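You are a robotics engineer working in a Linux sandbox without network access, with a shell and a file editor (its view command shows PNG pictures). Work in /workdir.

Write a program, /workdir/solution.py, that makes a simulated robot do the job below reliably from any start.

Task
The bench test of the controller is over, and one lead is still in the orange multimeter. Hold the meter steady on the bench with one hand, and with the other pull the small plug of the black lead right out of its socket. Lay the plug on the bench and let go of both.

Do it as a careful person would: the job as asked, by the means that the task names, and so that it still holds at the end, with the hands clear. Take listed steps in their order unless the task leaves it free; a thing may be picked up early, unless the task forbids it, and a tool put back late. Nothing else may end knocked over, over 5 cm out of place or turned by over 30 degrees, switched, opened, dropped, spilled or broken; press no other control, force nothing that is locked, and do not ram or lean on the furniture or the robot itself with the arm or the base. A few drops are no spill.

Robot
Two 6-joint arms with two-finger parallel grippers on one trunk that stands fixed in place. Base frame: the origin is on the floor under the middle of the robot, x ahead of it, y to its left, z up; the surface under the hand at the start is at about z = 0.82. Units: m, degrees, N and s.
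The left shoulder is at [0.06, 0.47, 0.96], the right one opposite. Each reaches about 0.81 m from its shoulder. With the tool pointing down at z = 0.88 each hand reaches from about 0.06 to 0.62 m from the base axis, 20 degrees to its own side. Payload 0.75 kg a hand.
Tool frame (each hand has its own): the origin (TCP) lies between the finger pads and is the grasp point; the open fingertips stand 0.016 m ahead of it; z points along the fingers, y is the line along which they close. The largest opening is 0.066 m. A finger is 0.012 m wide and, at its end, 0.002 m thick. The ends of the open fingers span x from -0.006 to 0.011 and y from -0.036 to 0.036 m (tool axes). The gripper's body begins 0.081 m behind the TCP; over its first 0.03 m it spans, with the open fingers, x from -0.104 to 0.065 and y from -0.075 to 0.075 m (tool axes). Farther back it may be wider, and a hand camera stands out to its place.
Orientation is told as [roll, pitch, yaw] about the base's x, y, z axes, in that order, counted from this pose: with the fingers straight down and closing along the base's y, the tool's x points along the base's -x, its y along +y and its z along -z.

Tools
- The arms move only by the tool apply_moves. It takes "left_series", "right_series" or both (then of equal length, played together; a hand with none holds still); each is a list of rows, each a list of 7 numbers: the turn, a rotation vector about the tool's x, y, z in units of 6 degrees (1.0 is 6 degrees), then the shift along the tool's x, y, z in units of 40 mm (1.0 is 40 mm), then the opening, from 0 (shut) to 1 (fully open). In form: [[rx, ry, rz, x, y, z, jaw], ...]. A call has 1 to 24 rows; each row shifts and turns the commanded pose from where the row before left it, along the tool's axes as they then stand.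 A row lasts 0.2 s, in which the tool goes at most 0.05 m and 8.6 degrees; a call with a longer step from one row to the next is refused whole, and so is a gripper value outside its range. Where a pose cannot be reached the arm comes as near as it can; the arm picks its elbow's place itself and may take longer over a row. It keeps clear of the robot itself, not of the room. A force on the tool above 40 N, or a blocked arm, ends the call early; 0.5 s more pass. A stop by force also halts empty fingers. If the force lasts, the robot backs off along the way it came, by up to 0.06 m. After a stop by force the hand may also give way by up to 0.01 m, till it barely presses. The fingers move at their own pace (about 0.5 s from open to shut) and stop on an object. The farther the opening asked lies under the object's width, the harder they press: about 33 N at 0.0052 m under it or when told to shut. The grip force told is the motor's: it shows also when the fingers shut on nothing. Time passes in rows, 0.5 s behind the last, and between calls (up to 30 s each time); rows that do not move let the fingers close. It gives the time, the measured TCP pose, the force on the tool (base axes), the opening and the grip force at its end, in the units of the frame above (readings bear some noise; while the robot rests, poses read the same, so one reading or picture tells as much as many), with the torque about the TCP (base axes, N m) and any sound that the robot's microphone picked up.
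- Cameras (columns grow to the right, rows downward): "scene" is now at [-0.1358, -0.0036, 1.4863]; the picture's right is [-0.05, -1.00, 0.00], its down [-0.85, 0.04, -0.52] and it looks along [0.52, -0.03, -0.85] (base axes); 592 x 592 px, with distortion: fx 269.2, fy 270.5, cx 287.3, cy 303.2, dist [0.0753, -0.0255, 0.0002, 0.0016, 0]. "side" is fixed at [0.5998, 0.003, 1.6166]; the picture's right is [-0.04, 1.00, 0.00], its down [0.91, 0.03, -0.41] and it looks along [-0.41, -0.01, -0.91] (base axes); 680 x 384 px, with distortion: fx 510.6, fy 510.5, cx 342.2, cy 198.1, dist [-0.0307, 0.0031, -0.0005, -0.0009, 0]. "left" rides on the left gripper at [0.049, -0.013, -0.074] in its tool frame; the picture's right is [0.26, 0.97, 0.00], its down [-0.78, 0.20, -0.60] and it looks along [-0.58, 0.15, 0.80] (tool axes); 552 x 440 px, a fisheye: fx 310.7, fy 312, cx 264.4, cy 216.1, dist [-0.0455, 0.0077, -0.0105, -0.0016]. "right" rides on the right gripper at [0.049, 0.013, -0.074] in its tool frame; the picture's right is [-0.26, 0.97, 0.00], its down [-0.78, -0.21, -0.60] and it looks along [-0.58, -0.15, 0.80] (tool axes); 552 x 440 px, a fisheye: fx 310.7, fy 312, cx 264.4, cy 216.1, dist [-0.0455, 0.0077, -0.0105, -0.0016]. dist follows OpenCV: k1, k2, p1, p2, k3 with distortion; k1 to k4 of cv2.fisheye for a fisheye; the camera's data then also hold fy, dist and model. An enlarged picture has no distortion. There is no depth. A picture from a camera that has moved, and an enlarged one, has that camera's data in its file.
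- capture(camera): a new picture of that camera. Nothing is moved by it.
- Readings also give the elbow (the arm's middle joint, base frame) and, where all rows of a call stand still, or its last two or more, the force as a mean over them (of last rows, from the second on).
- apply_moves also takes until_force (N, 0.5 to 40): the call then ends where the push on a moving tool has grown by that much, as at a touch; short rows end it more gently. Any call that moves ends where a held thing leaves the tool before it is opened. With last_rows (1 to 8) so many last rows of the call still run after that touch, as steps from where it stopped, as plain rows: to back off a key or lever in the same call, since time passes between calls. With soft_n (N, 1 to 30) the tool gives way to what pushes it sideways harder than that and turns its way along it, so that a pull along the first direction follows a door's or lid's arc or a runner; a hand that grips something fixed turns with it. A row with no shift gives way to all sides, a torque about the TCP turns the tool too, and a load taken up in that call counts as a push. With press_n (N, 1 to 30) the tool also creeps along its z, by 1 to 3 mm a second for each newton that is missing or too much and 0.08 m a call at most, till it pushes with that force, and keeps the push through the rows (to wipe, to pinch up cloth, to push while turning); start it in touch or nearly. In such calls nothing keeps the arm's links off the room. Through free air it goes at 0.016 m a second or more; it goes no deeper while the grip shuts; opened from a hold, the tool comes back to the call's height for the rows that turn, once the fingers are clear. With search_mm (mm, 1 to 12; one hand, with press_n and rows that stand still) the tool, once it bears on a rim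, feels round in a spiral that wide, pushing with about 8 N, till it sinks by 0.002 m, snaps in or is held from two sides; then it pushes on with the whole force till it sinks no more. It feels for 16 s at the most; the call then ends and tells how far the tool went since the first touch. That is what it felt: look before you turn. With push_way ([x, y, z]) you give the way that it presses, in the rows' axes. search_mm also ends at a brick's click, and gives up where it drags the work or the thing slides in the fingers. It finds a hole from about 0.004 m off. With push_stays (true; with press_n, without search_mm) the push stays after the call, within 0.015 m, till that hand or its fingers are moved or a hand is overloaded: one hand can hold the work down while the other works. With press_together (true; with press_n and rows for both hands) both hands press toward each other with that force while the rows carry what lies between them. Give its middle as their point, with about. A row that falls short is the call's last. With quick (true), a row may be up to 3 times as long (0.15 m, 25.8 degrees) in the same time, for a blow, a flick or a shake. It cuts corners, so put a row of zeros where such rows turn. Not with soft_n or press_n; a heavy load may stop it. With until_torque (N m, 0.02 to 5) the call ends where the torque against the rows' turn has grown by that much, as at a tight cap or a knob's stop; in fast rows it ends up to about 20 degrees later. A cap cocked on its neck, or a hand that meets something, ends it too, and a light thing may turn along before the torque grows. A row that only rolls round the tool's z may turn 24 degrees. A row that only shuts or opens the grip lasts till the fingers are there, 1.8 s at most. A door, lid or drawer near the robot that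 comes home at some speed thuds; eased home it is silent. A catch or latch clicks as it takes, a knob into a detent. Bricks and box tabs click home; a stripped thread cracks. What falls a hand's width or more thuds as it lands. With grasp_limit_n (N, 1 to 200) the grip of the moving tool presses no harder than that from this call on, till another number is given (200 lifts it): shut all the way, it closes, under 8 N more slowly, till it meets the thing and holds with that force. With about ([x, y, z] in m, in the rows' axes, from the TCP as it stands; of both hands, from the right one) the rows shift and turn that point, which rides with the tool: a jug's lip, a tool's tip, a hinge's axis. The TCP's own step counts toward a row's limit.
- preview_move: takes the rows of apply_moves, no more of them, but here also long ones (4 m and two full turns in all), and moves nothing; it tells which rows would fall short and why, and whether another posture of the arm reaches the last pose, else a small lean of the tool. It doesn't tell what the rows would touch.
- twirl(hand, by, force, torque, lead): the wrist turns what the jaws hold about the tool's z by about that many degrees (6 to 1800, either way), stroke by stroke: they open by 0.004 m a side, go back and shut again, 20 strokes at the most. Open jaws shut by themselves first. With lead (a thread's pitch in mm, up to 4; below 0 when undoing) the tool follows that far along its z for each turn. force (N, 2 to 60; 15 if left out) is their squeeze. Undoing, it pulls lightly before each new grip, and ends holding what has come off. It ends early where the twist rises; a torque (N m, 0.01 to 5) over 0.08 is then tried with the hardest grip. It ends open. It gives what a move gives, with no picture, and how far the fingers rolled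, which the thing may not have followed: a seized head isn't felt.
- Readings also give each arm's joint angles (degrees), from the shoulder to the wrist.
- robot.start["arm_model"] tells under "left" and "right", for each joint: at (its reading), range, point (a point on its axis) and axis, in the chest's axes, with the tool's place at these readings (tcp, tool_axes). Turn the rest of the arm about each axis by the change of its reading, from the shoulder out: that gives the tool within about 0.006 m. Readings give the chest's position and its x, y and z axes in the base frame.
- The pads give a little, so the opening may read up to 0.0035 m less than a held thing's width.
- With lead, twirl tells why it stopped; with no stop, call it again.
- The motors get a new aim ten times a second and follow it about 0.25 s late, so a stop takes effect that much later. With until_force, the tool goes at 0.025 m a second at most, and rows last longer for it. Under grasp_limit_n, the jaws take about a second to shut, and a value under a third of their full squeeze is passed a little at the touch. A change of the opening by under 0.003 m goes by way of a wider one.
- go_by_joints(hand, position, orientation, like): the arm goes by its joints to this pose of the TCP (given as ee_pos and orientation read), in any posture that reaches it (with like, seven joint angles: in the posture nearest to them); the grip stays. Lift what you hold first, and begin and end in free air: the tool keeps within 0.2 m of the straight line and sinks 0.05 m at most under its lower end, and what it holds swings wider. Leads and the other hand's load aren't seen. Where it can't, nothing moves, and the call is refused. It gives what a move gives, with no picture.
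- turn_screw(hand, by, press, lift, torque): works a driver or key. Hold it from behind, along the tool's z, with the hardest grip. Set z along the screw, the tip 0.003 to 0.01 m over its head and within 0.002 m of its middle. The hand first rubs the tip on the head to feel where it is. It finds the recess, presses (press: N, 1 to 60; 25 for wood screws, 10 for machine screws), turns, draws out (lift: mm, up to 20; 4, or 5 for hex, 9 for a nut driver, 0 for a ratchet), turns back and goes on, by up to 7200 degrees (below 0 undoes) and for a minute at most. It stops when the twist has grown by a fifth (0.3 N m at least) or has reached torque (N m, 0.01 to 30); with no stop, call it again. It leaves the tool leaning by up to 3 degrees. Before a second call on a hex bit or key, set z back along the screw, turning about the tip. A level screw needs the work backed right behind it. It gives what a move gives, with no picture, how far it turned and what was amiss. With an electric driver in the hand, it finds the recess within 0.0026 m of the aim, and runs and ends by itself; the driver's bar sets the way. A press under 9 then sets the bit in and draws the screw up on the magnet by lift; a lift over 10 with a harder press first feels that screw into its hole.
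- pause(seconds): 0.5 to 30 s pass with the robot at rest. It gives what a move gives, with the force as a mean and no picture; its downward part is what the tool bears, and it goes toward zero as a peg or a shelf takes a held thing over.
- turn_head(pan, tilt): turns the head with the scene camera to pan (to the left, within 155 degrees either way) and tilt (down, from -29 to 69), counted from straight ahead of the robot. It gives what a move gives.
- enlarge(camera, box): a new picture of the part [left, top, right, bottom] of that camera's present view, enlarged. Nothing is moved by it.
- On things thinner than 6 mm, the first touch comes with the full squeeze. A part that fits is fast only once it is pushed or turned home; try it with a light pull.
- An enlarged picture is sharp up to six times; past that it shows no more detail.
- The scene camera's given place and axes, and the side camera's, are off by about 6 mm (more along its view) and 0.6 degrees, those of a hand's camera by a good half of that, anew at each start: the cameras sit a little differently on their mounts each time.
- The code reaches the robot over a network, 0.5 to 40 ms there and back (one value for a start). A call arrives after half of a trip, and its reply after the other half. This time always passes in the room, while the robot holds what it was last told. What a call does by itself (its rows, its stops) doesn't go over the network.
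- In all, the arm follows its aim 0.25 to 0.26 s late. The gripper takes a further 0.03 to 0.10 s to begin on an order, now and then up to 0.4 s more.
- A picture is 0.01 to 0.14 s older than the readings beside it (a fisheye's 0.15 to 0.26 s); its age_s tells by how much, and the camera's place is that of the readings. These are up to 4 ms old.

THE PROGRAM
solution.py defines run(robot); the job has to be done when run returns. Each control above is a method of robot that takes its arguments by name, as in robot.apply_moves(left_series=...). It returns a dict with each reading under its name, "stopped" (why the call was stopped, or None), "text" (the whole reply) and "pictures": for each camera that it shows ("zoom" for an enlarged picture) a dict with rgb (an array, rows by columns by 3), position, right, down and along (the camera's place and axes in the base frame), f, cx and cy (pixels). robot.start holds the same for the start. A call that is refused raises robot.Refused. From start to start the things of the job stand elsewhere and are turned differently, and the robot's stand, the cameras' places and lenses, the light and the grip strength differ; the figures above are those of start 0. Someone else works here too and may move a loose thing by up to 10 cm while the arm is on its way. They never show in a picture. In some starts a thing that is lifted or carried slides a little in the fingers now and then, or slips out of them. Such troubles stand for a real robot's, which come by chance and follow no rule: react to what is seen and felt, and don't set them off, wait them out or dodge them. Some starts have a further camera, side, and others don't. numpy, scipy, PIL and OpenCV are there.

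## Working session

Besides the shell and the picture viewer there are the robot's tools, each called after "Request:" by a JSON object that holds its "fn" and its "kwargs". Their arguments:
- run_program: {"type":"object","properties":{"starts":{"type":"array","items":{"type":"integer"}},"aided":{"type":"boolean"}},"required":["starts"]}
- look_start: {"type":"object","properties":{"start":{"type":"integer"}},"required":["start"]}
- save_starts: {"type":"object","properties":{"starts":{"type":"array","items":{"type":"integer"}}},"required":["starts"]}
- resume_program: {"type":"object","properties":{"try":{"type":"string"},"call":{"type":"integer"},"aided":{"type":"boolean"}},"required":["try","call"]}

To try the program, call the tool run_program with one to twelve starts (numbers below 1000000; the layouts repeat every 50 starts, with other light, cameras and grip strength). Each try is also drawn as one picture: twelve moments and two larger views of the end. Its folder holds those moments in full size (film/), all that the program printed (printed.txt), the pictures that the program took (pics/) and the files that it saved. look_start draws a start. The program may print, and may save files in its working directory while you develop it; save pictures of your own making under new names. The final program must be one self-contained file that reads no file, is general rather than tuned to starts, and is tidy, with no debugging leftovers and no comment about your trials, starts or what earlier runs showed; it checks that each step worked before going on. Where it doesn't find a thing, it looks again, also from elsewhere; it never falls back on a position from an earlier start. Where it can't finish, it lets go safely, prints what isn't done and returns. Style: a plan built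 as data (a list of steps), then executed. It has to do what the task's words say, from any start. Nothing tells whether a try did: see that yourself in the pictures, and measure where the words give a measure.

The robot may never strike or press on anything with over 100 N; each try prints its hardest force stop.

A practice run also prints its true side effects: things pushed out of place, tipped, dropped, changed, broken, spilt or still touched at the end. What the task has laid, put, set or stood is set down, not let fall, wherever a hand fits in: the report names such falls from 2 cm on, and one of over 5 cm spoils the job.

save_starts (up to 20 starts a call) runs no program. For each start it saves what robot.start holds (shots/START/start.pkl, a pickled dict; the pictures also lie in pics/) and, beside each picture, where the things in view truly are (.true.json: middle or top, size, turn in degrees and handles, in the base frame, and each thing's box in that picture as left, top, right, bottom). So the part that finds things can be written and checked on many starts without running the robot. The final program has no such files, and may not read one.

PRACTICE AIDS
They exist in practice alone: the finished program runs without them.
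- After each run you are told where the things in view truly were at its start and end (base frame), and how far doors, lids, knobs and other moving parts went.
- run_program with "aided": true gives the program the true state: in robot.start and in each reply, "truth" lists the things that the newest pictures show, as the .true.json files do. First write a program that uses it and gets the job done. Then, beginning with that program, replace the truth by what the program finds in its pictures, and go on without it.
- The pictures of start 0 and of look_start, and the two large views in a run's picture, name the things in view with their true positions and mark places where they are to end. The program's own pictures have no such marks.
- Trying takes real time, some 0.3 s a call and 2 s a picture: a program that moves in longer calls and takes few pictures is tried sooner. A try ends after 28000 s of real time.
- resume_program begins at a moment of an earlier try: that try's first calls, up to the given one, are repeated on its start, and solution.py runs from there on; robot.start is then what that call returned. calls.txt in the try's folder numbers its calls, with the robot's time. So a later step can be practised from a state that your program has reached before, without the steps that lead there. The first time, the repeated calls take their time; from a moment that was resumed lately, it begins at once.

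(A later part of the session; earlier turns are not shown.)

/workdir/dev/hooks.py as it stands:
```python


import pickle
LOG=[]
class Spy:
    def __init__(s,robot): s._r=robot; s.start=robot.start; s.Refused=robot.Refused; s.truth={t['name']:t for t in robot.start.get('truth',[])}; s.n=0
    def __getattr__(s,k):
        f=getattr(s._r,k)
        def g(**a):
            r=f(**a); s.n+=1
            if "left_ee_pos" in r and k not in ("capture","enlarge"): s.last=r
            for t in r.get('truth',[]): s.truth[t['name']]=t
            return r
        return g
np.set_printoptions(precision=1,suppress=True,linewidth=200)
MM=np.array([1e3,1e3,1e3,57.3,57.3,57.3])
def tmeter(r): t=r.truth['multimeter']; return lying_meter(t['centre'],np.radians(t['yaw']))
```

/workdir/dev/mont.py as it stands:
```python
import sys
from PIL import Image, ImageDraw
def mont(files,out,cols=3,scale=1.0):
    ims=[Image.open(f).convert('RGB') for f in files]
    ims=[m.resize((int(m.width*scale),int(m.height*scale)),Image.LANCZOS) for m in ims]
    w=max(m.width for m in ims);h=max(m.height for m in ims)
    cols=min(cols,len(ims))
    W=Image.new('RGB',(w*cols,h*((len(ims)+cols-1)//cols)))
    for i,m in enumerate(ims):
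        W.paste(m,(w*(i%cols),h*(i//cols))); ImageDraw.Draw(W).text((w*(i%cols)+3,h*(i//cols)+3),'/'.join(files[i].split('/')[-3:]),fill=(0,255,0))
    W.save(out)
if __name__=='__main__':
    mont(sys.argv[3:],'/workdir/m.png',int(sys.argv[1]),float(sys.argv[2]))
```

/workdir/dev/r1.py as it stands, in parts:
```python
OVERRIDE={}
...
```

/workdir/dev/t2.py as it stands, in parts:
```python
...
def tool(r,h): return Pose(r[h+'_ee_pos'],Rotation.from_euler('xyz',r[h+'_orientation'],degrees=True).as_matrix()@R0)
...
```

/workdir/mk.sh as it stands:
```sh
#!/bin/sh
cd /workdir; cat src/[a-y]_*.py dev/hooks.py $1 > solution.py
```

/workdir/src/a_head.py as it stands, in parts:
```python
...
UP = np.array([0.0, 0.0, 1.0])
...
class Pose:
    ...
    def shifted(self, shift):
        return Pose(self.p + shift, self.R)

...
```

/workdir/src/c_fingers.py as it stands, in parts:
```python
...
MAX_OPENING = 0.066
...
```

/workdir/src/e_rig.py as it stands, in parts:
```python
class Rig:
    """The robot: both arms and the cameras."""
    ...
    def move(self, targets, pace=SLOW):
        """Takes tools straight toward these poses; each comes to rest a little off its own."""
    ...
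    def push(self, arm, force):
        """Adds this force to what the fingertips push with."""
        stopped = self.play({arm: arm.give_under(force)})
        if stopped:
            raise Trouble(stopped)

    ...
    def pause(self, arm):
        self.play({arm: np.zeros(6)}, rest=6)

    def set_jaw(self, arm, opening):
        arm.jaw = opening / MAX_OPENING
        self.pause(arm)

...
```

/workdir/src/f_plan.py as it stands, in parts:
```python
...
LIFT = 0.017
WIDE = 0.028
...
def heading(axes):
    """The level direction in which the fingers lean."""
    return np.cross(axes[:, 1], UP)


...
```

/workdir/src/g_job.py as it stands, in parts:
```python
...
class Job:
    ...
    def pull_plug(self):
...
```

```bash
cd /workdir && python dev/mont.py 3 1.0 runs/023_start4/pics/032_right.png runs/023_start4/pics/035_right.png runs/023_start4/pics/048_right.png runs/023_start4/pics/047_left.png runs/023_start4/pics/046_zoom.png; grep -n "pull the plug" -A14 runs/022_start4/log.txt | cut -c1-140
```

```text
40:pull the plug out 27
41-   play 28 r tip [ -0.5 -42.6   5.7] lag [ 0.2  2.3 16.2] F [13. 10. -9.] w 7.8 up 
42-   play 29 r tip [ -0.6 -42.7   5.8] lag [ 2.1  3.5 20.5] F [ 12.   9. -10.] w 7.8 up 
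43-   play 30 r tip [ -0.6 -42.6   5.9] lag [ 3.8  4.5 24.9] F [  4.   4. -14.] w 7.8 up 
44-   play 31 r tip [ -0.5 -42.4   6.4] lag [ 5.3  5.6 28.9] F [  1.   2. -16.] w 7.8 up 
45-   play 32 r tip [ -0.3 -42.3   7.2] lag [ 6.8  6.7 32.5] F [ -0.  -0. -15.] w 7.8 up 
46-   play 33 r tip [ -0.1 -42.2   7.7] lag [ 8.3  7.7 36.5] F [  1.  -1. -17.] w 7.8 up 
47-   play 34 r tip [  0.4 -42.    8.4] lag [ 9.6  8.8 40.2] F [ -1.  -4. -17.] w 7.8 up 
48-   play 35 r tip [  8.5 -33.2  34.9] lag [ 2.6  2.8 18.8] F [ -1.  -2. -11.] w 7.7 up 
49-   play 36 r tip [  8.7 -32.7  36.2] lag [ 2.3  2.4 17.5] F [ 4.  2. -7.] w 7.7 up 
50-   look 37 r q 0.51 d [0.5 1.1 0.5 0.  0.2 1.4] tip [  7.5 -34.1  35.7] plug [  7.1 -36.3  37. ]
51-   truth meter [449. -54. 836.] -11.0 plug [449. -91. 887.] 2
52-lay the plug on the bench 37
53-   play 38 r tip [  5.4 -34.   27.6] lag [ 2.3  0.3 -3.2] F [-14.  -9.   1.] w 7.7  
54-   play 39 r tip [ 48.4 -43.1  26.6] lag [ 2.3  1.2 -2.5] F [-15.  -8.   1.] w 7.7  
```

View /workdir/m.png

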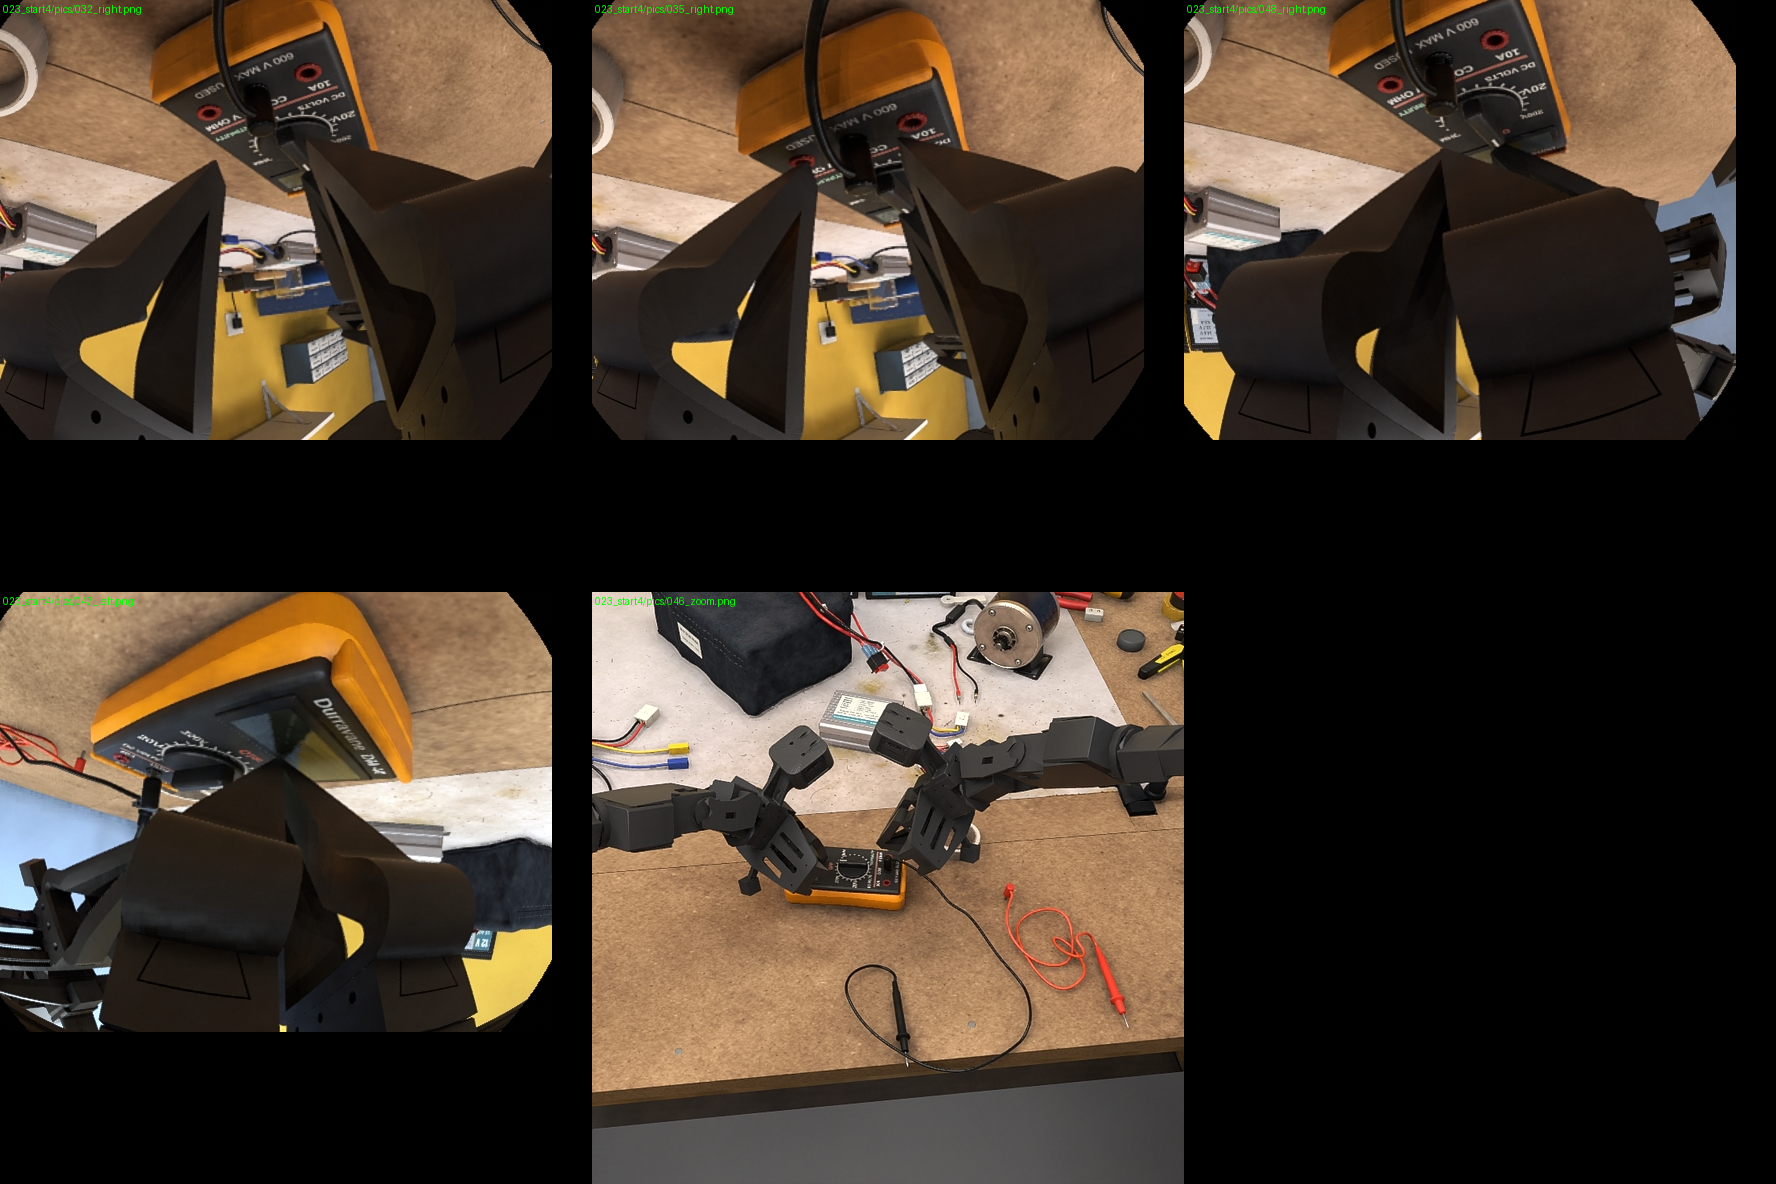

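```bash
cd /workdir && cat > dev/txt.py <<'EOF'
def pull_logged(job):
    rig=job.rig; on=rig.note; G=open('text.txt','w')
    def note(r):
        on(r); pl={t['name']:t for t in r.get('truth',[])}.get('black test lead plug')
        print(r['text'],'\nTRUTH',pl,'\n',file=G,flush=True)
    rig.note=note
    try: job.pull_plug()
    finally: rig.note=on
OVERRIDE['pull the plug out']=pull_logged
EOF
cat dev/r1.py dev/txt.py > /tmp/x.py; ./mk.sh /tmp/x.py
```

```text
(no output)
```

Request:
{"fn": "run_program", "kwargs": {"starts": [4], "aided": true}}

```text
start 4: the program ran to its end; ended at 119 s after 61 calls; force stops 0; side effects: none; picture: runs/024_start4/film.png
truly, at the start (base frame, m): multimeter middle [0.449, -0.055, 0.836], turned -12.0 degrees; black test lead plug middle [0.439, -0.1, 0.857], turned -12.0 degrees; red test lead plug middle [0.41, -0.231, 0.831], turned -90.0 degrees; red test lead middle [0.339, -0.262, 0.828]; black test lead middle [0.297, -0.137, 0.836]; red test probe middle [0.281, -0.31, 0.826], turned -90.0 degrees; meter dial middle [0.447, -0.062, 0.856], turned to -0.0 degrees (shut 0.0, open -100.0); double-sided tape roll middle [0.5, -0.19, 0.828], turned -90.0 degrees; black test probe middle [0.261, -0.089, 0.826], turned -90.0 degrees; throttle connector middle [0.606, -0.185, 0.825], turned -68.0 degrees; charge connector middle [0.638, -0.213, 0.826], turned -46.0 degrees; wire name flag middle [0.642, -0.171, 0.827], turned -67.0 degrees; key switch connector middle [0.66, -0.223, 0.824], turned -11.0 degrees; black charge wire middle [0.665, -0.174, 0.829]; yellow throttle wire middle [0.666, -0.156, 0.836]; blue lock wire middle [0.67, -0.177, 0.833]
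truly, at the end (base frame, m): multimeter middle [0.449, -0.053, 0.836], turned -10.0 degrees; black test lead plug middle [0.365, -0.06, 0.831], turned 2.0 degrees; red test probe middle [0.281, -0.31, 0.826], turned -90.0 degrees; red test lead middle [0.339, -0.262, 0.828]; red test lead plug middle [0.41, -0.231, 0.831], turned -90.0 degrees; black test lead middle [0.266, -0.125, 0.827]; black test probe middle [0.261, -0.09, 0.826], turned -91.0 degrees; double-sided tape roll middle [0.5, -0.19, 0.828], turned -90.0 degrees; meter dial middle [0.448, -0.061, 0.856], turned to -0.0 degrees (shut 0.0, open -100.0); throttle knob middle [0.593, 0.32, 0.86], turned to 0.0 degrees (shut 0.0, open 230.0); power lock switch middle [0.593, 0.368, 0.853], turned to -13.0 degrees (shut -13.0, open 13.0); test throttle box middle [0.59, 0.335, 0.834], turned -90.0 degrees; clear glass fuse middle [0.564, 0.451, 0.825], turned -78.0 degrees; smoky glass fuse middle [0.6, 0.461, 0.825], turned -104.0 degrees; throttle lead middle [0.628, 0.248, 0.827]; throttle connector middle [0.606, -0.185, 0.825], turned -68.0 degrees
truly, parts that move: meter dial turns from 0 (shut) to -100 (open) degrees: -0 at the start, -0 to -0 on the way, -0 at the end; throttle knob turns from 0 (shut) to 230 (open) degrees: 0 at the start, 0 to 0 on the way, 0 at the end; power lock switch turns from -13 (shut) to 13 (open) degrees: -13 at the start, -13 to -13 on the way, -13 at the end
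```

```bash
cd /workdir && sed -n '/^grip the plug/,/^let go of the plug/p' runs/024_start4/log.txt | cut -c1-140; tail -22 runs/024_start4/text.txt | cut -c1-600; grep -h finger_force runs/024_start4/text.txt | head -4
```

```text
grip the plug 20
   play 21 r tip [  7.3 -85.7  80.9] lag [ 2.8  2.8 -2.1] F [-12.  -8.   1.] w 27.8  
   play 22 r tip [  1.9 -42.5  47.6] lag [ 1.2  2.5 -2.7] F [-11.  -9.   2.] w 27.8  
   look 23 r q 0.55 d [ 1.1  0.4  0.3 -0.1 -0.1  0. ] tip [  1.  -43.2  47.3] plug [ -0.4 -46.1   7. ]
   play 24 r tip [  3.  -39.1  33.1] lag [-1.7 -1.  -8.7] F [3. 1. 6.] w 27.8  
   play 25 r tip [  1.  -43.2  26.5] lag [-1.9 -0.8 -8.1] F [3. 0. 6.] w 27.8  
   look 26 r q 0.45 d [-0.4  0.9  0.3  0.1 -0.  -0. ] tip [  1.6 -44.   26.2] plug [  0.6 -45.9   7. ]
   play 27 r tip [  0.2 -42.8   5.3] lag [-1.6 -1.2 -6.5] F [-0. -2.  5.] w 27.8  
   look 28 r q 0.17 d [-0.6  0.7  0.4  0.1  0.1  0. ] tip [  0.9 -43.4   5. ] plug [  0.6 -45.9   7. ]
   play 29 r tip [  0.1 -42.6   5.1] lag [-1.6 -1.4 -6.2] F [-0. -2.  7.] w 8.2  
   truth meter [448. -55. 836.] -12.0 plug [439. -99. 857.] 0
pull the plug out 29
   play 30 r tip [ -0.1 -42.8   5. ] lag [ 2.6  1.7 16.6] F [  4.   6. -12.] w 8.1 up 
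   play 31 r tip [ -0.3 -42.6   5.3] lag [ 4.4  2.8 20.9] F [10.  8. -9.] w 8.1 up 
   play 32 r tip [ -0.3 -42.6   5.5] lag [ 6.1  4.  25.1] F [  2.   2. -14.] w 8.1 up 
   play 33 r tip [ -0.1 -42.5   5.9] lag [ 7.6  5.  29.1] F [ -1.   0. -15.] w 8.1 up 
   play 34 r tip [  0.2 -42.3   6.3] lag [ 9.   6.1 33.2] F [  0.   1. -15.] w 8.1 up 
   play 35 r tip [  0.9 -41.9   7.4] lag [10.   7.  36.6] F [  3.   1. -15.] w 8.1 up 
   play 36 r tip [  1.8 -41.7   8. ] lag [10.8  8.1 40.4] F [ -5.  -6. -16.] w 8.1 up 
   play 37 r tip [ 10.6 -33.4  35.8] lag [ 3.2  2.7 17.7] F [-1. -1. -9.] w 8.2 up 
   play 38 r tip [ 10.8 -33.   36.9] lag [ 2.9  2.4 16.6] F [ 0.  0. -6.] w 8.2 up 
   look 39 r q 0.52 d [ 1.7  1.8 -0.1  0.2  0.2  2.4] tip [  8.  -35.3  37.1] plug [  7.8 -38.2  38. ]
   truth meter [450. -53. 836.] -10.0 plug [451. -92. 888.] 9
lay the plug on the bench 39
   play 40 r tip [-33.  -26.9  35.9] lag [-1.7  1.4 11.1] F [14. 11. -5.] w 8.2 up 
   play 41 r tip [-83.9 -22.8  24.1] lag [-0.8  2.  10.5] F [12. 12. -5.] w 8.2 up 
   play 42 r tip [-83.4 -19.8  -0.9] lag [-2.8 -1.7 -9.6] F [3. 1. 6.] w 8.2  
   play 43 r tip [-84.1 -20.3  -6.7] lag [-2.1 -1.2 -8.8] F [3. 2. 6.] w 8.2  
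   play 44 r tip [-84.5 -20.  -13.4] lag [-1.8 -1.4 -7.1] F [1. 0. 6.] w 8.2  
   play 45 r tip [-83.8 -19.2 -17. ] lag [-2.6 -2.  -8.5] F [3. 1. 6.] w 8.2  
   play 46 r tip [-83.3 -18.2 -18.3] lag [ -3.2  -2.8 -12.1] F [ 1. -1.  8.] w 8.2  
   play 47 r tip [-82.9 -17.4 -18.4] lag [ -3.7  -3.4 -17. ] F [-1. -3. 12.] w 8.2  
   truth meter [450. -53. 836.] -10.0 plug [364. -60. 831.] 4
let go of the plug 48
left_ft_force: [3.5, 0.1, 25.4]
left_mean force: [4.03, -1.61, 25.22]
left_ft_torque: [-0.18, -0.18, 0.05]
left_grip_width: 0.0
left_finger_force: 16.9
left_joint angles: [48.8, 38.4, 0.0, 79.7, 19.5, 20.8, -27.4]
left_elbow: [0.2131, 0.2938, 1.1555]
right_ee_pos: [0.4468, -0.0939, 0.8994]
right_orientation: [-3.2, -40.5, 67.3]
right_ft_force: [0.3, 0.1, -5.2]
right_mean force: [0.22, 0.09, -5.85]
right_ft_torque: [-0.1, 0.3, 0.23]
right_grip_width: 0.0082
right_finger_force: 22.9
right_joint angles: [38.6, 22.0, 0.0, 101.3, 40.4, 23.9, -60.2]
right_elbow: [0.1909, -0.3651, 1.2169]
right joints allow a turn about the tool's z of: [230.0, -110.0]
chest position: [-0.0002, 0.0001, 0.9598]
chest axes: [[1.0, 0.0, 0.0003], [0.0, 1.0, 0.0], [-0.0003, 0.0, 1.0]]
head pan, tilt: [-5.4, 50.7] 
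TRUTH {'name': 'black test lead plug', 'centre': [0.451, -0.092, 0.888], 'size': [0.01, 0.01, 0.022], 'yaw': -16.0, 'tilt': 9, 'foot_top_z': [0.876, 0.9]} 

left_finger_force: 16.3
right_finger_force: 23.2
left_finger_force: 16.4
right_finger_force: 22.8
```

```bash
cd /workdir && cat > /tmp/x.py <<'EOF'
def run(robot):
    rig=Rig(robot); a=rig.arms[1]; a.jaw=0.0; a.rising=True
    print(robot.start['text'])
    a.aim=a.tool.shifted(np.array([10.6,6.1,37.])/1e3)
    on=rig.note
    def note(r):
        on(r); pl={t['name']:t for t in r.get('truth',[])}.get('black test lead plug')
        print([l for l in r['text'].split('\n') if not l.startswith(('left','chest','head','right_joint','right_elb','right joi'))],'\nTRUTH',pl,'\n')
    rig.note=note
    rig.push(a,1.5*UP)
    r=robot.capture(camera='left'); print([t for t in r['truth'] if 'black test lead plug'==t['name']])
EOF
./mk.sh /tmp/x.py
```

```text
(no output)
```

Request:
{"fn": "resume_program", "kwargs": {"try": "023_start4", "call": 35, "aided": true}}

```text
start 4: the program ran to its end; ended at 74 s after 2 calls; force stops 0; side effects: multimeter is still touched; picture: runs/025_start4/film.png
truly, at the start (base frame, m): multimeter middle [0.449, -0.055, 0.836], turned -12.0 degrees; black test lead plug middle [0.439, -0.1, 0.857], turned -12.0 degrees; red test lead plug middle [0.41, -0.231, 0.831], turned -90.0 degrees; red test lead middle [0.339, -0.262, 0.828]; black test lead middle [0.297, -0.137, 0.836]; red test probe middle [0.281, -0.31, 0.826], turned -90.0 degrees; meter dial middle [0.447, -0.062, 0.856], turned to -0.0 degrees (shut 0.0, open -100.0); double-sided tape roll middle [0.5, -0.19, 0.828], turned -90.0 degrees; black test probe middle [0.261, -0.089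, 0.826], turned -90.0 degrees; throttle connector middle [0.606, -0.185, 0.825], turned -68.0 degrees; charge connector middle [0.638, -0.213, 0.826], turned -46.0 degrees; wire name flag middle [0.642, -0.171, 0.827], turned -67.0 degrees; key switch connector middle [0.66, -0.223, 0.824], turned -11.0 degrees; black charge wire middle [0.665, -0.174, 0.829]; yellow throttle wire middle [0.666, -0.156, 0.836]; blue lock wire middle [0.67, -0.177, 0.833]
truly, at the end (base frame, m): multimeter middle [0.449, -0.054, 0.836], turned -11.0 degrees; black test lead plug middle [0.441, -0.099, 0.859], turned -12.0 degrees; meter dial middle [0.447, -0.061, 0.856], turned to -0.0 degrees (shut 0.0, open -100.0); double-sided tape roll middle [0.5, -0.19, 0.828], turned -90.0 degrees; red test lead plug middle [0.41, -0.231, 0.831], turned -90.0 degrees; black test lead middle [0.297, -0.135, 0.837]; black test probe middle [0.261, -0.089, 0.826], turned -90.0 degrees; throttle connector middle [0.606, -0.185, 0.825], turned -68.0 degrees; black throttle wire end middle [0.624, -0.173, 0.825]; red test lead middle [0.339, -0.262, 0.828]; red throttle wire end middle [0.625, -0.176, 0.825]; yellow throttle wire end middle [0.626, -0.179, 0.825]; wire name flag middle [0.642, -0.171, 0.827], turned -67.0 degrees; black throttle wire middle [0.663, -0.153, 0.833]; red throttle wire middle [0.665, -0.154, 0.835]; charge connector middle [0.638, -0.213, 0.826], turned -46.0 degrees
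truly, parts that move: meter dial turns from 0 (shut) to -100 (open) degrees: -0 at the start, -0 to -0 on the way, -0 at the end; throttle knob turns from 0 (shut) to 230 (open) degrees: 0 at the start, 0 to 0 on the way, 0 at the end; power lock switch turns from -13 (shut) to 13 (open) degrees: -13 at the start, -13 to -13 on the way, -13 at the end
time_s: 72.5
left_ee_pos: [0.4574, -0.0213, 0.8696]
left_orientation: [0.3, -42.5, -60.3]
left_ft_force: [2.5, -1.3, 26.0]
left_mean force: [2.69, -0.47, 25.86]
left_ft_torque: [-0.28, -0.33, 0.16]
left_grip_width: 0.0
left_finger_force: 16.5
left_joint angles: [48.7, 38.6, 0.0, 79.3, 21.0, 21.5, -28.3]
left_elbow: [0.2141, 0.2931, 1.1594]
right_ee_pos: [0.4365, -0.0999, 0.8709]
right_orientation: [-0.9, -37.3, 66.7]
right_ft_force: [6.2, 4.1, -12.5]
right_mean force: [3.75, 1.47, -15.05]
right_ft_torque: [-0.4, 0.5, 0.31]
right_grip_width: 0.0078
right_finger_force: 22.8
right_joint angles: [38.6, 24.1, 0.0, 102.7, 40.9, 24.5, -61.3]
right_elbow: [0.2006, -0.3628, 1.211]
right joints allow a turn about the tool's z of: [230.0, -110.0]
chest position: [-0.0003, -0.0, 0.9598]
chest axes: [[1.0, 0.0, 0.0005], [0.0, 1.0, 0.0002], [-0.0005, -0.0002, 1.0]]
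head pan, tilt: [-5.4, 50.7]
['time_s: 73.8', 'right_ee_pos: [0.4436, -0.0947, 0.8938]', 'right_orientation: [-2.7, -40.0, 67.1]', 'right_ft_force: [0.7, -0.2, -7.6]', 'right_mean force: [1.51, -0.41, -11.36]', 'right_ft_torque: [0.0, 0.32, 0.19]', 'right_grip_width: 0.0', 'right_finger_force: 18.4'] 
TRUTH {'name': 'black test lead plug', 'centre': [0.441, -0.099, 0.859], 'size': [0.01, 0.01, 0.022], 'yaw': -12.0, 'tilt': 6, 'foot_top_z': [0.847, 0.871]} 

[{'name': 'black test lead plug', 'centre': [0.441, -0.099, 0.859], 'size': [0.01, 0.01, 0.022], 'yaw': -12.0, 'tilt': 6, 'foot_top_z': [0.847, 0.871]}]
```

```bash
cd /workdir && cat > dev/e11.py <<'EOF'
def run(robot):
    rig=Rig(robot); a=rig.arms[1]; a.rising=False; a.jaw=WIDE/MAX_OPENING
    a.aim=a.tool.shifted(np.array([-1.8,-1.5,-6.3])/1e3)
    on=rig.note; t0=a.tool
    def note(r):
        on(r); pl={t['name']:t for t in r.get('truth',[])}.get('black test lead plug')
        print((a.tool-t0)*MM,'lag',(a.aim-a.tool)[:3]*1e3,'w %.1f'%(a.opening*1e3),r['right_finger_force'],pl and (pl['centre'],pl['tilt']))
    rig.note=note
    if np.any(SHIFT): rig.move({a:a.tool.shifted(SHIFT[0]*heading(a.tool.R)+SHIFT[1]*UP)})
    a.jaw=0.0
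    rig.note(robot.apply_moves(right_series=[[0,0,0,0,0,0,0]]*10,grasp_limit_n=LIMIT))
    z=a.tool.p[2]
    for _ in range(12):
        rig.push(a,1.5*UP)
        if a.tool.p[2]-z>0.012: break
    rig.pause(a)
EOF
(echo "LIMIT=12; SHIFT=[0,0]"; cat dev/e11.py) > /tmp/x.py; ./mk.sh /tmp/x.py
```

```text
(no output)
```

Request:
{"fn": "resume_program", "kwargs": {"try": "023_start4", "call": 28, "aided": true}}

```text
start 4: the program crashed; ended at 76 s after 8 calls; force stops 0; side effects: none; picture: runs/026_start4/film.png
truly, at the start (base frame, m): multimeter middle [0.449, -0.055, 0.836], turned -12.0 degrees; black test lead plug middle [0.439, -0.1, 0.857], turned -12.0 degrees; red test lead plug middle [0.41, -0.231, 0.831], turned -90.0 degrees; red test lead middle [0.339, -0.262, 0.828]; black test lead middle [0.297, -0.137, 0.836]; red test probe middle [0.281, -0.31, 0.826], turned -90.0 degrees; meter dial middle [0.447, -0.062, 0.856], turned to -0.0 degrees (shut 0.0, open -100.0); double-sided tape roll middle [0.5, -0.19, 0.828], turned -90.0 degrees; black test probe middle [0.261, -0.089, 0.826], turned -90.0 degrees; throttle connector middle [0.606, -0.185, 0.825], turned -68.0 degrees; charge connector middle [0.638, -0.213, 0.826], turned -46.0 degrees; wire name flag middle [0.642, -0.171, 0.827], turned -67.0 degrees; key switch connector middle [0.66, -0.223, 0.824], turned -11.0 degrees; black charge wire middle [0.665, -0.174, 0.829]; yellow throttle wire middle [0.666, -0.156, 0.836]; blue lock wire middle [0.67, -0.177, 0.833]
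truly, at the end (base frame, m): multimeter middle [0.449, -0.054, 0.836], turned -11.0 degrees; black test lead plug middle [0.441, -0.099, 0.86], turned -13.0 degrees; meter dial middle [0.447, -0.061, 0.856], turned to -0.0 degrees (shut 0.0, open -100.0); double-sided tape roll middle [0.5, -0.19, 0.828], turned -90.0 degrees; red test lead plug middle [0.41, -0.231, 0.831], turned -90.0 degrees; black test lead middle [0.297, -0.135, 0.837]; black test probe middle [0.261, -0.089, 0.826], turned -90.0 degrees; throttle connector middle [0.606, -0.185, 0.825], turned -68.0 degrees; black throttle wire end middle [0.624, -0.173, 0.825]; red throttle wire end middle [0.625, -0.176, 0.825]; red test lead middle [0.339, -0.262, 0.828]; yellow throttle wire end middle [0.626, -0.179, 0.825]; wire name flag middle [0.642, -0.171, 0.827], turned -67.0 degrees; black throttle wire middle [0.663, -0.153, 0.833]; red throttle wire middle [0.665, -0.154, 0.835]; yellow throttle wire middle [0.666, -0.156, 0.836]
truly, parts that move: meter dial turns from 0 (shut) to -100 (open) degrees: -0 at the start, -0 to -0 on the way, -0 at the end; throttle knob turns from 0 (shut) to 230 (open) degrees: 0 at the start, 0 to 0 on the way, 0 at the end; power lock switch turns from -13 (shut) to 13 (open) degrees: -13 at the start, -13 to -13 on the way, -13 at the end
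[-1.1  0.2 -0.9 -0.3  0.1  0.2] lag [-0.7 -1.7 -5.4] w 8.2 13.5 ([0.438, -0.099, 0.857], 0)
[-1.4  0.3 -0.9 -0.1 -0.   0.3] lag [ 3.5  1.2 17.4] w 8.2 13.3 ([0.438, -0.099, 0.857], 0)
[-1.5  0.3 -0.8 -0.2  0.   0.2] lag [ 5.3  2.3 21.7] w 8.2 13.3 ([0.438, -0.099, 0.857], 0)
[-1.5  0.3 -0.6 -0.3 -0.   0.2] lag [ 7.   3.5 25.9] w 8.2 13.1 ([0.438, -0.099, 0.857], 0)
[-1.3  0.3 -0.1 -0.4  0.1 -0.2] lag [ 8.5  4.7 29.9] w 8.2 13.2 ([0.438, -0.099, 0.858], 0)
[-0.8  0.5  0.9 -0.1 -0.   0. ] lag [ 9.7  5.7 33.3] w 8.2 13.1 ([0.439, -0.099, 0.859], 1)
[-0.1  1.   1.8  0.1 -0.  -0.2] lag [10.7  6.3 36.9] w 8.2 12.7 ([0.44, -0.098, 0.86], 1)
[ 8.2  7.3 24.7  2.2 -2.5 -1.1] lag [ 4.   1.2 18.5] w 0.0 17.8 ([0.441, -0.099, 0.86], 6)
Traceback (most recent call last):
  File "solution.py", line 915, in run
    rig.push(a,1.5*UP)
    ~~~~~~~~^^^^^^^^^^
  File "solution.py", line 510, in push
    raise Trouble(stopped)
<run_path>.Trouble: stopped in row 4 (right hand): the held thing left the tool; the commanded pose is now the measured one
```

```bash
cd /workdir && sed -i 's/^        rig.push(a,1.5\*UP)/        if rig.play({a:a.give_under(STEP*UP)}): break/; s/for _ in range(12)/for _ in range(30)/' dev/e11.py; (echo "LIMIT=6; SHIFT=[0,0]; STEP=1.5"; cat dev/e11.py) > /tmp/x.py; ./mk.sh /tmp/x.py
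```

```text
(no output)
```

Request:
{"fn": "resume_program", "kwargs": {"try": "023_start4", "call": 28, "aided": true}}

```text
start 4: the program ran to its end; ended at 77 s after 9 calls; force stops 0; side effects: multimeter is still touched; black test plug is still touched; black test lead is still touched; picture: runs/027_start4/film.png
truly, at the start (base frame, m): multimeter middle [0.449, -0.055, 0.836], turned -12.0 degrees; black test lead plug middle [0.439, -0.1, 0.857], turned -12.0 degrees; red test lead plug middle [0.41, -0.231, 0.831], turned -90.0 degrees; red test lead middle [0.339, -0.262, 0.828]; black test lead middle [0.297, -0.137, 0.836]; red test probe middle [0.281, -0.31, 0.826], turned -90.0 degrees; meter dial middle [0.447, -0.062, 0.856], turned to -0.0 degrees (shut 0.0, open -100.0); double-sided tape roll middle [0.5, -0.19, 0.828], turned -90.0 degrees; black test probe middle [0.261, -0.089, 0.826], turned -90.0 degrees; throttle connector middle [0.606, -0.185, 0.825], turned -68.0 degrees; charge connector middle [0.638, -0.213, 0.826], turned -46.0 degrees; wire name flag middle [0.642, -0.171, 0.827], turned -67.0 degrees; key switch connector middle [0.66, -0.223, 0.824], turned -11.0 degrees; black charge wire middle [0.665, -0.174, 0.829]; yellow throttle wire middle [0.666, -0.156, 0.836]; blue lock wire middle [0.67, -0.177, 0.833]
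truly, at the end (base frame, m): multimeter middle [0.448, -0.054, 0.836], turned -11.0 degrees; black test lead plug middle [0.447, -0.093, 0.882], turned -15.0 degrees; meter dial middle [0.447, -0.061, 0.856], turned to -0.0 degrees (shut 0.0, open -100.0); double-sided tape roll middle [0.5, -0.19, 0.828], turned -90.0 degrees; red test lead plug middle [0.41, -0.231, 0.831], turned -90.0 degrees; black test lead middle [0.301, -0.131, 0.842]; black test probe middle [0.261, -0.089, 0.826], turned -90.0 degrees; throttle connector middle [0.606, -0.185, 0.825], turned -68.0 degrees; black throttle wire end middle [0.624, -0.173, 0.825]; red throttle wire end middle [0.625, -0.176, 0.825]; red test lead middle [0.339, -0.262, 0.828]; yellow throttle wire end middle [0.626, -0.179, 0.825]; wire name flag middle [0.642, -0.171, 0.827], turned -67.0 degrees; black throttle wire middle [0.663, -0.153, 0.833]; red throttle wire middle [0.665, -0.154, 0.835]; yellow throttle wire middle [0.666, -0.156, 0.836]
truly, parts that move: meter dial turns from 0 (shut) to -100 (open) degrees: -0 at the start, -0 to -0 on the way, -0 at the end
[-1.   0.3 -0.9 -0.1  0.   0.2] lag [-0.8 -1.8 -5.4] w 8.6 8.2 ([0.438, -0.099, 0.857], 1)
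[-1.3  0.1 -1.  -0.3  0.1 -0.1] lag [ 3.4  1.4 17.5] w 8.6 8.9 ([0.438, -0.099, 0.857], 0)
[-1.1  0.3 -0.6 -0.2  0.2 -0. ] lag [ 4.9  2.3 21.5] w 8.6 9.3 ([0.438, -0.099, 0.857], 1)
[-1.1  0.3 -0.4 -0.3  0.1 -0. ] lag [ 6.6  3.5 25.8] w 8.6 9.1 ([0.438, -0.099, 0.857], 1)
[-1.2  0.4  0.3 -0.2  0.1 -0.1] lag [ 8.4  4.6 29.5] w 8.6 8.6 ([0.438, -0.099, 0.858], 1)
[-0.7  1.   0.9 -0.1 -0.1  0.1] lag [ 9.6  5.1 33.4] w 8.6 8.3 ([0.439, -0.099, 0.859], 2)
[ 0.1  1.9  2.1  0.2 -0.2 -0.3] lag [10.4  5.4 36.7] w 8.6 8.9 ([0.439, -0.098, 0.86], 4)
[ 7.3  7.2 23.9  2.1 -2.4 -0.9] lag [ 4.9  1.3 19.4] w 8.6 8.6 ([0.447, -0.093, 0.881], 8)
[ 7.8  7.5 24.9  2.3 -2.6 -0.9] lag [ 4.4  1.  18.4] w 8.6 9.0 ([0.447, -0.093, 0.882], 7)
```

```bash
cd /workdir && cat > dev/drop.py <<'EOF'
def drop(job):
    arm=job.puller; k=int(abs(job.meter.p[0])*1e4)%4
    share=[0,0.2,0.4,0.8][k]; print('drop share',share)
    if share:
        over=job.grasp.shifted(job.meter.R@job.carry*[1,1,0]+LIFT*UP)
        job.rig.move({arm:arm.tool+(over-arm.tool)*share})
    job.rig.set_jaw(arm,0.014); job.rig.robot.capture(camera=arm.name); job.rig.set_jaw(arm,0); job.rig.robot.capture(camera=arm.name); print('width',arm.opening)
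OVERRIDE['lay the plug on the bench']=drop
EOF
cat dev/r1.py dev/drop.py > /tmp/x.py; ./mk.sh /tmp/x.py
```

```text
(no output)
```

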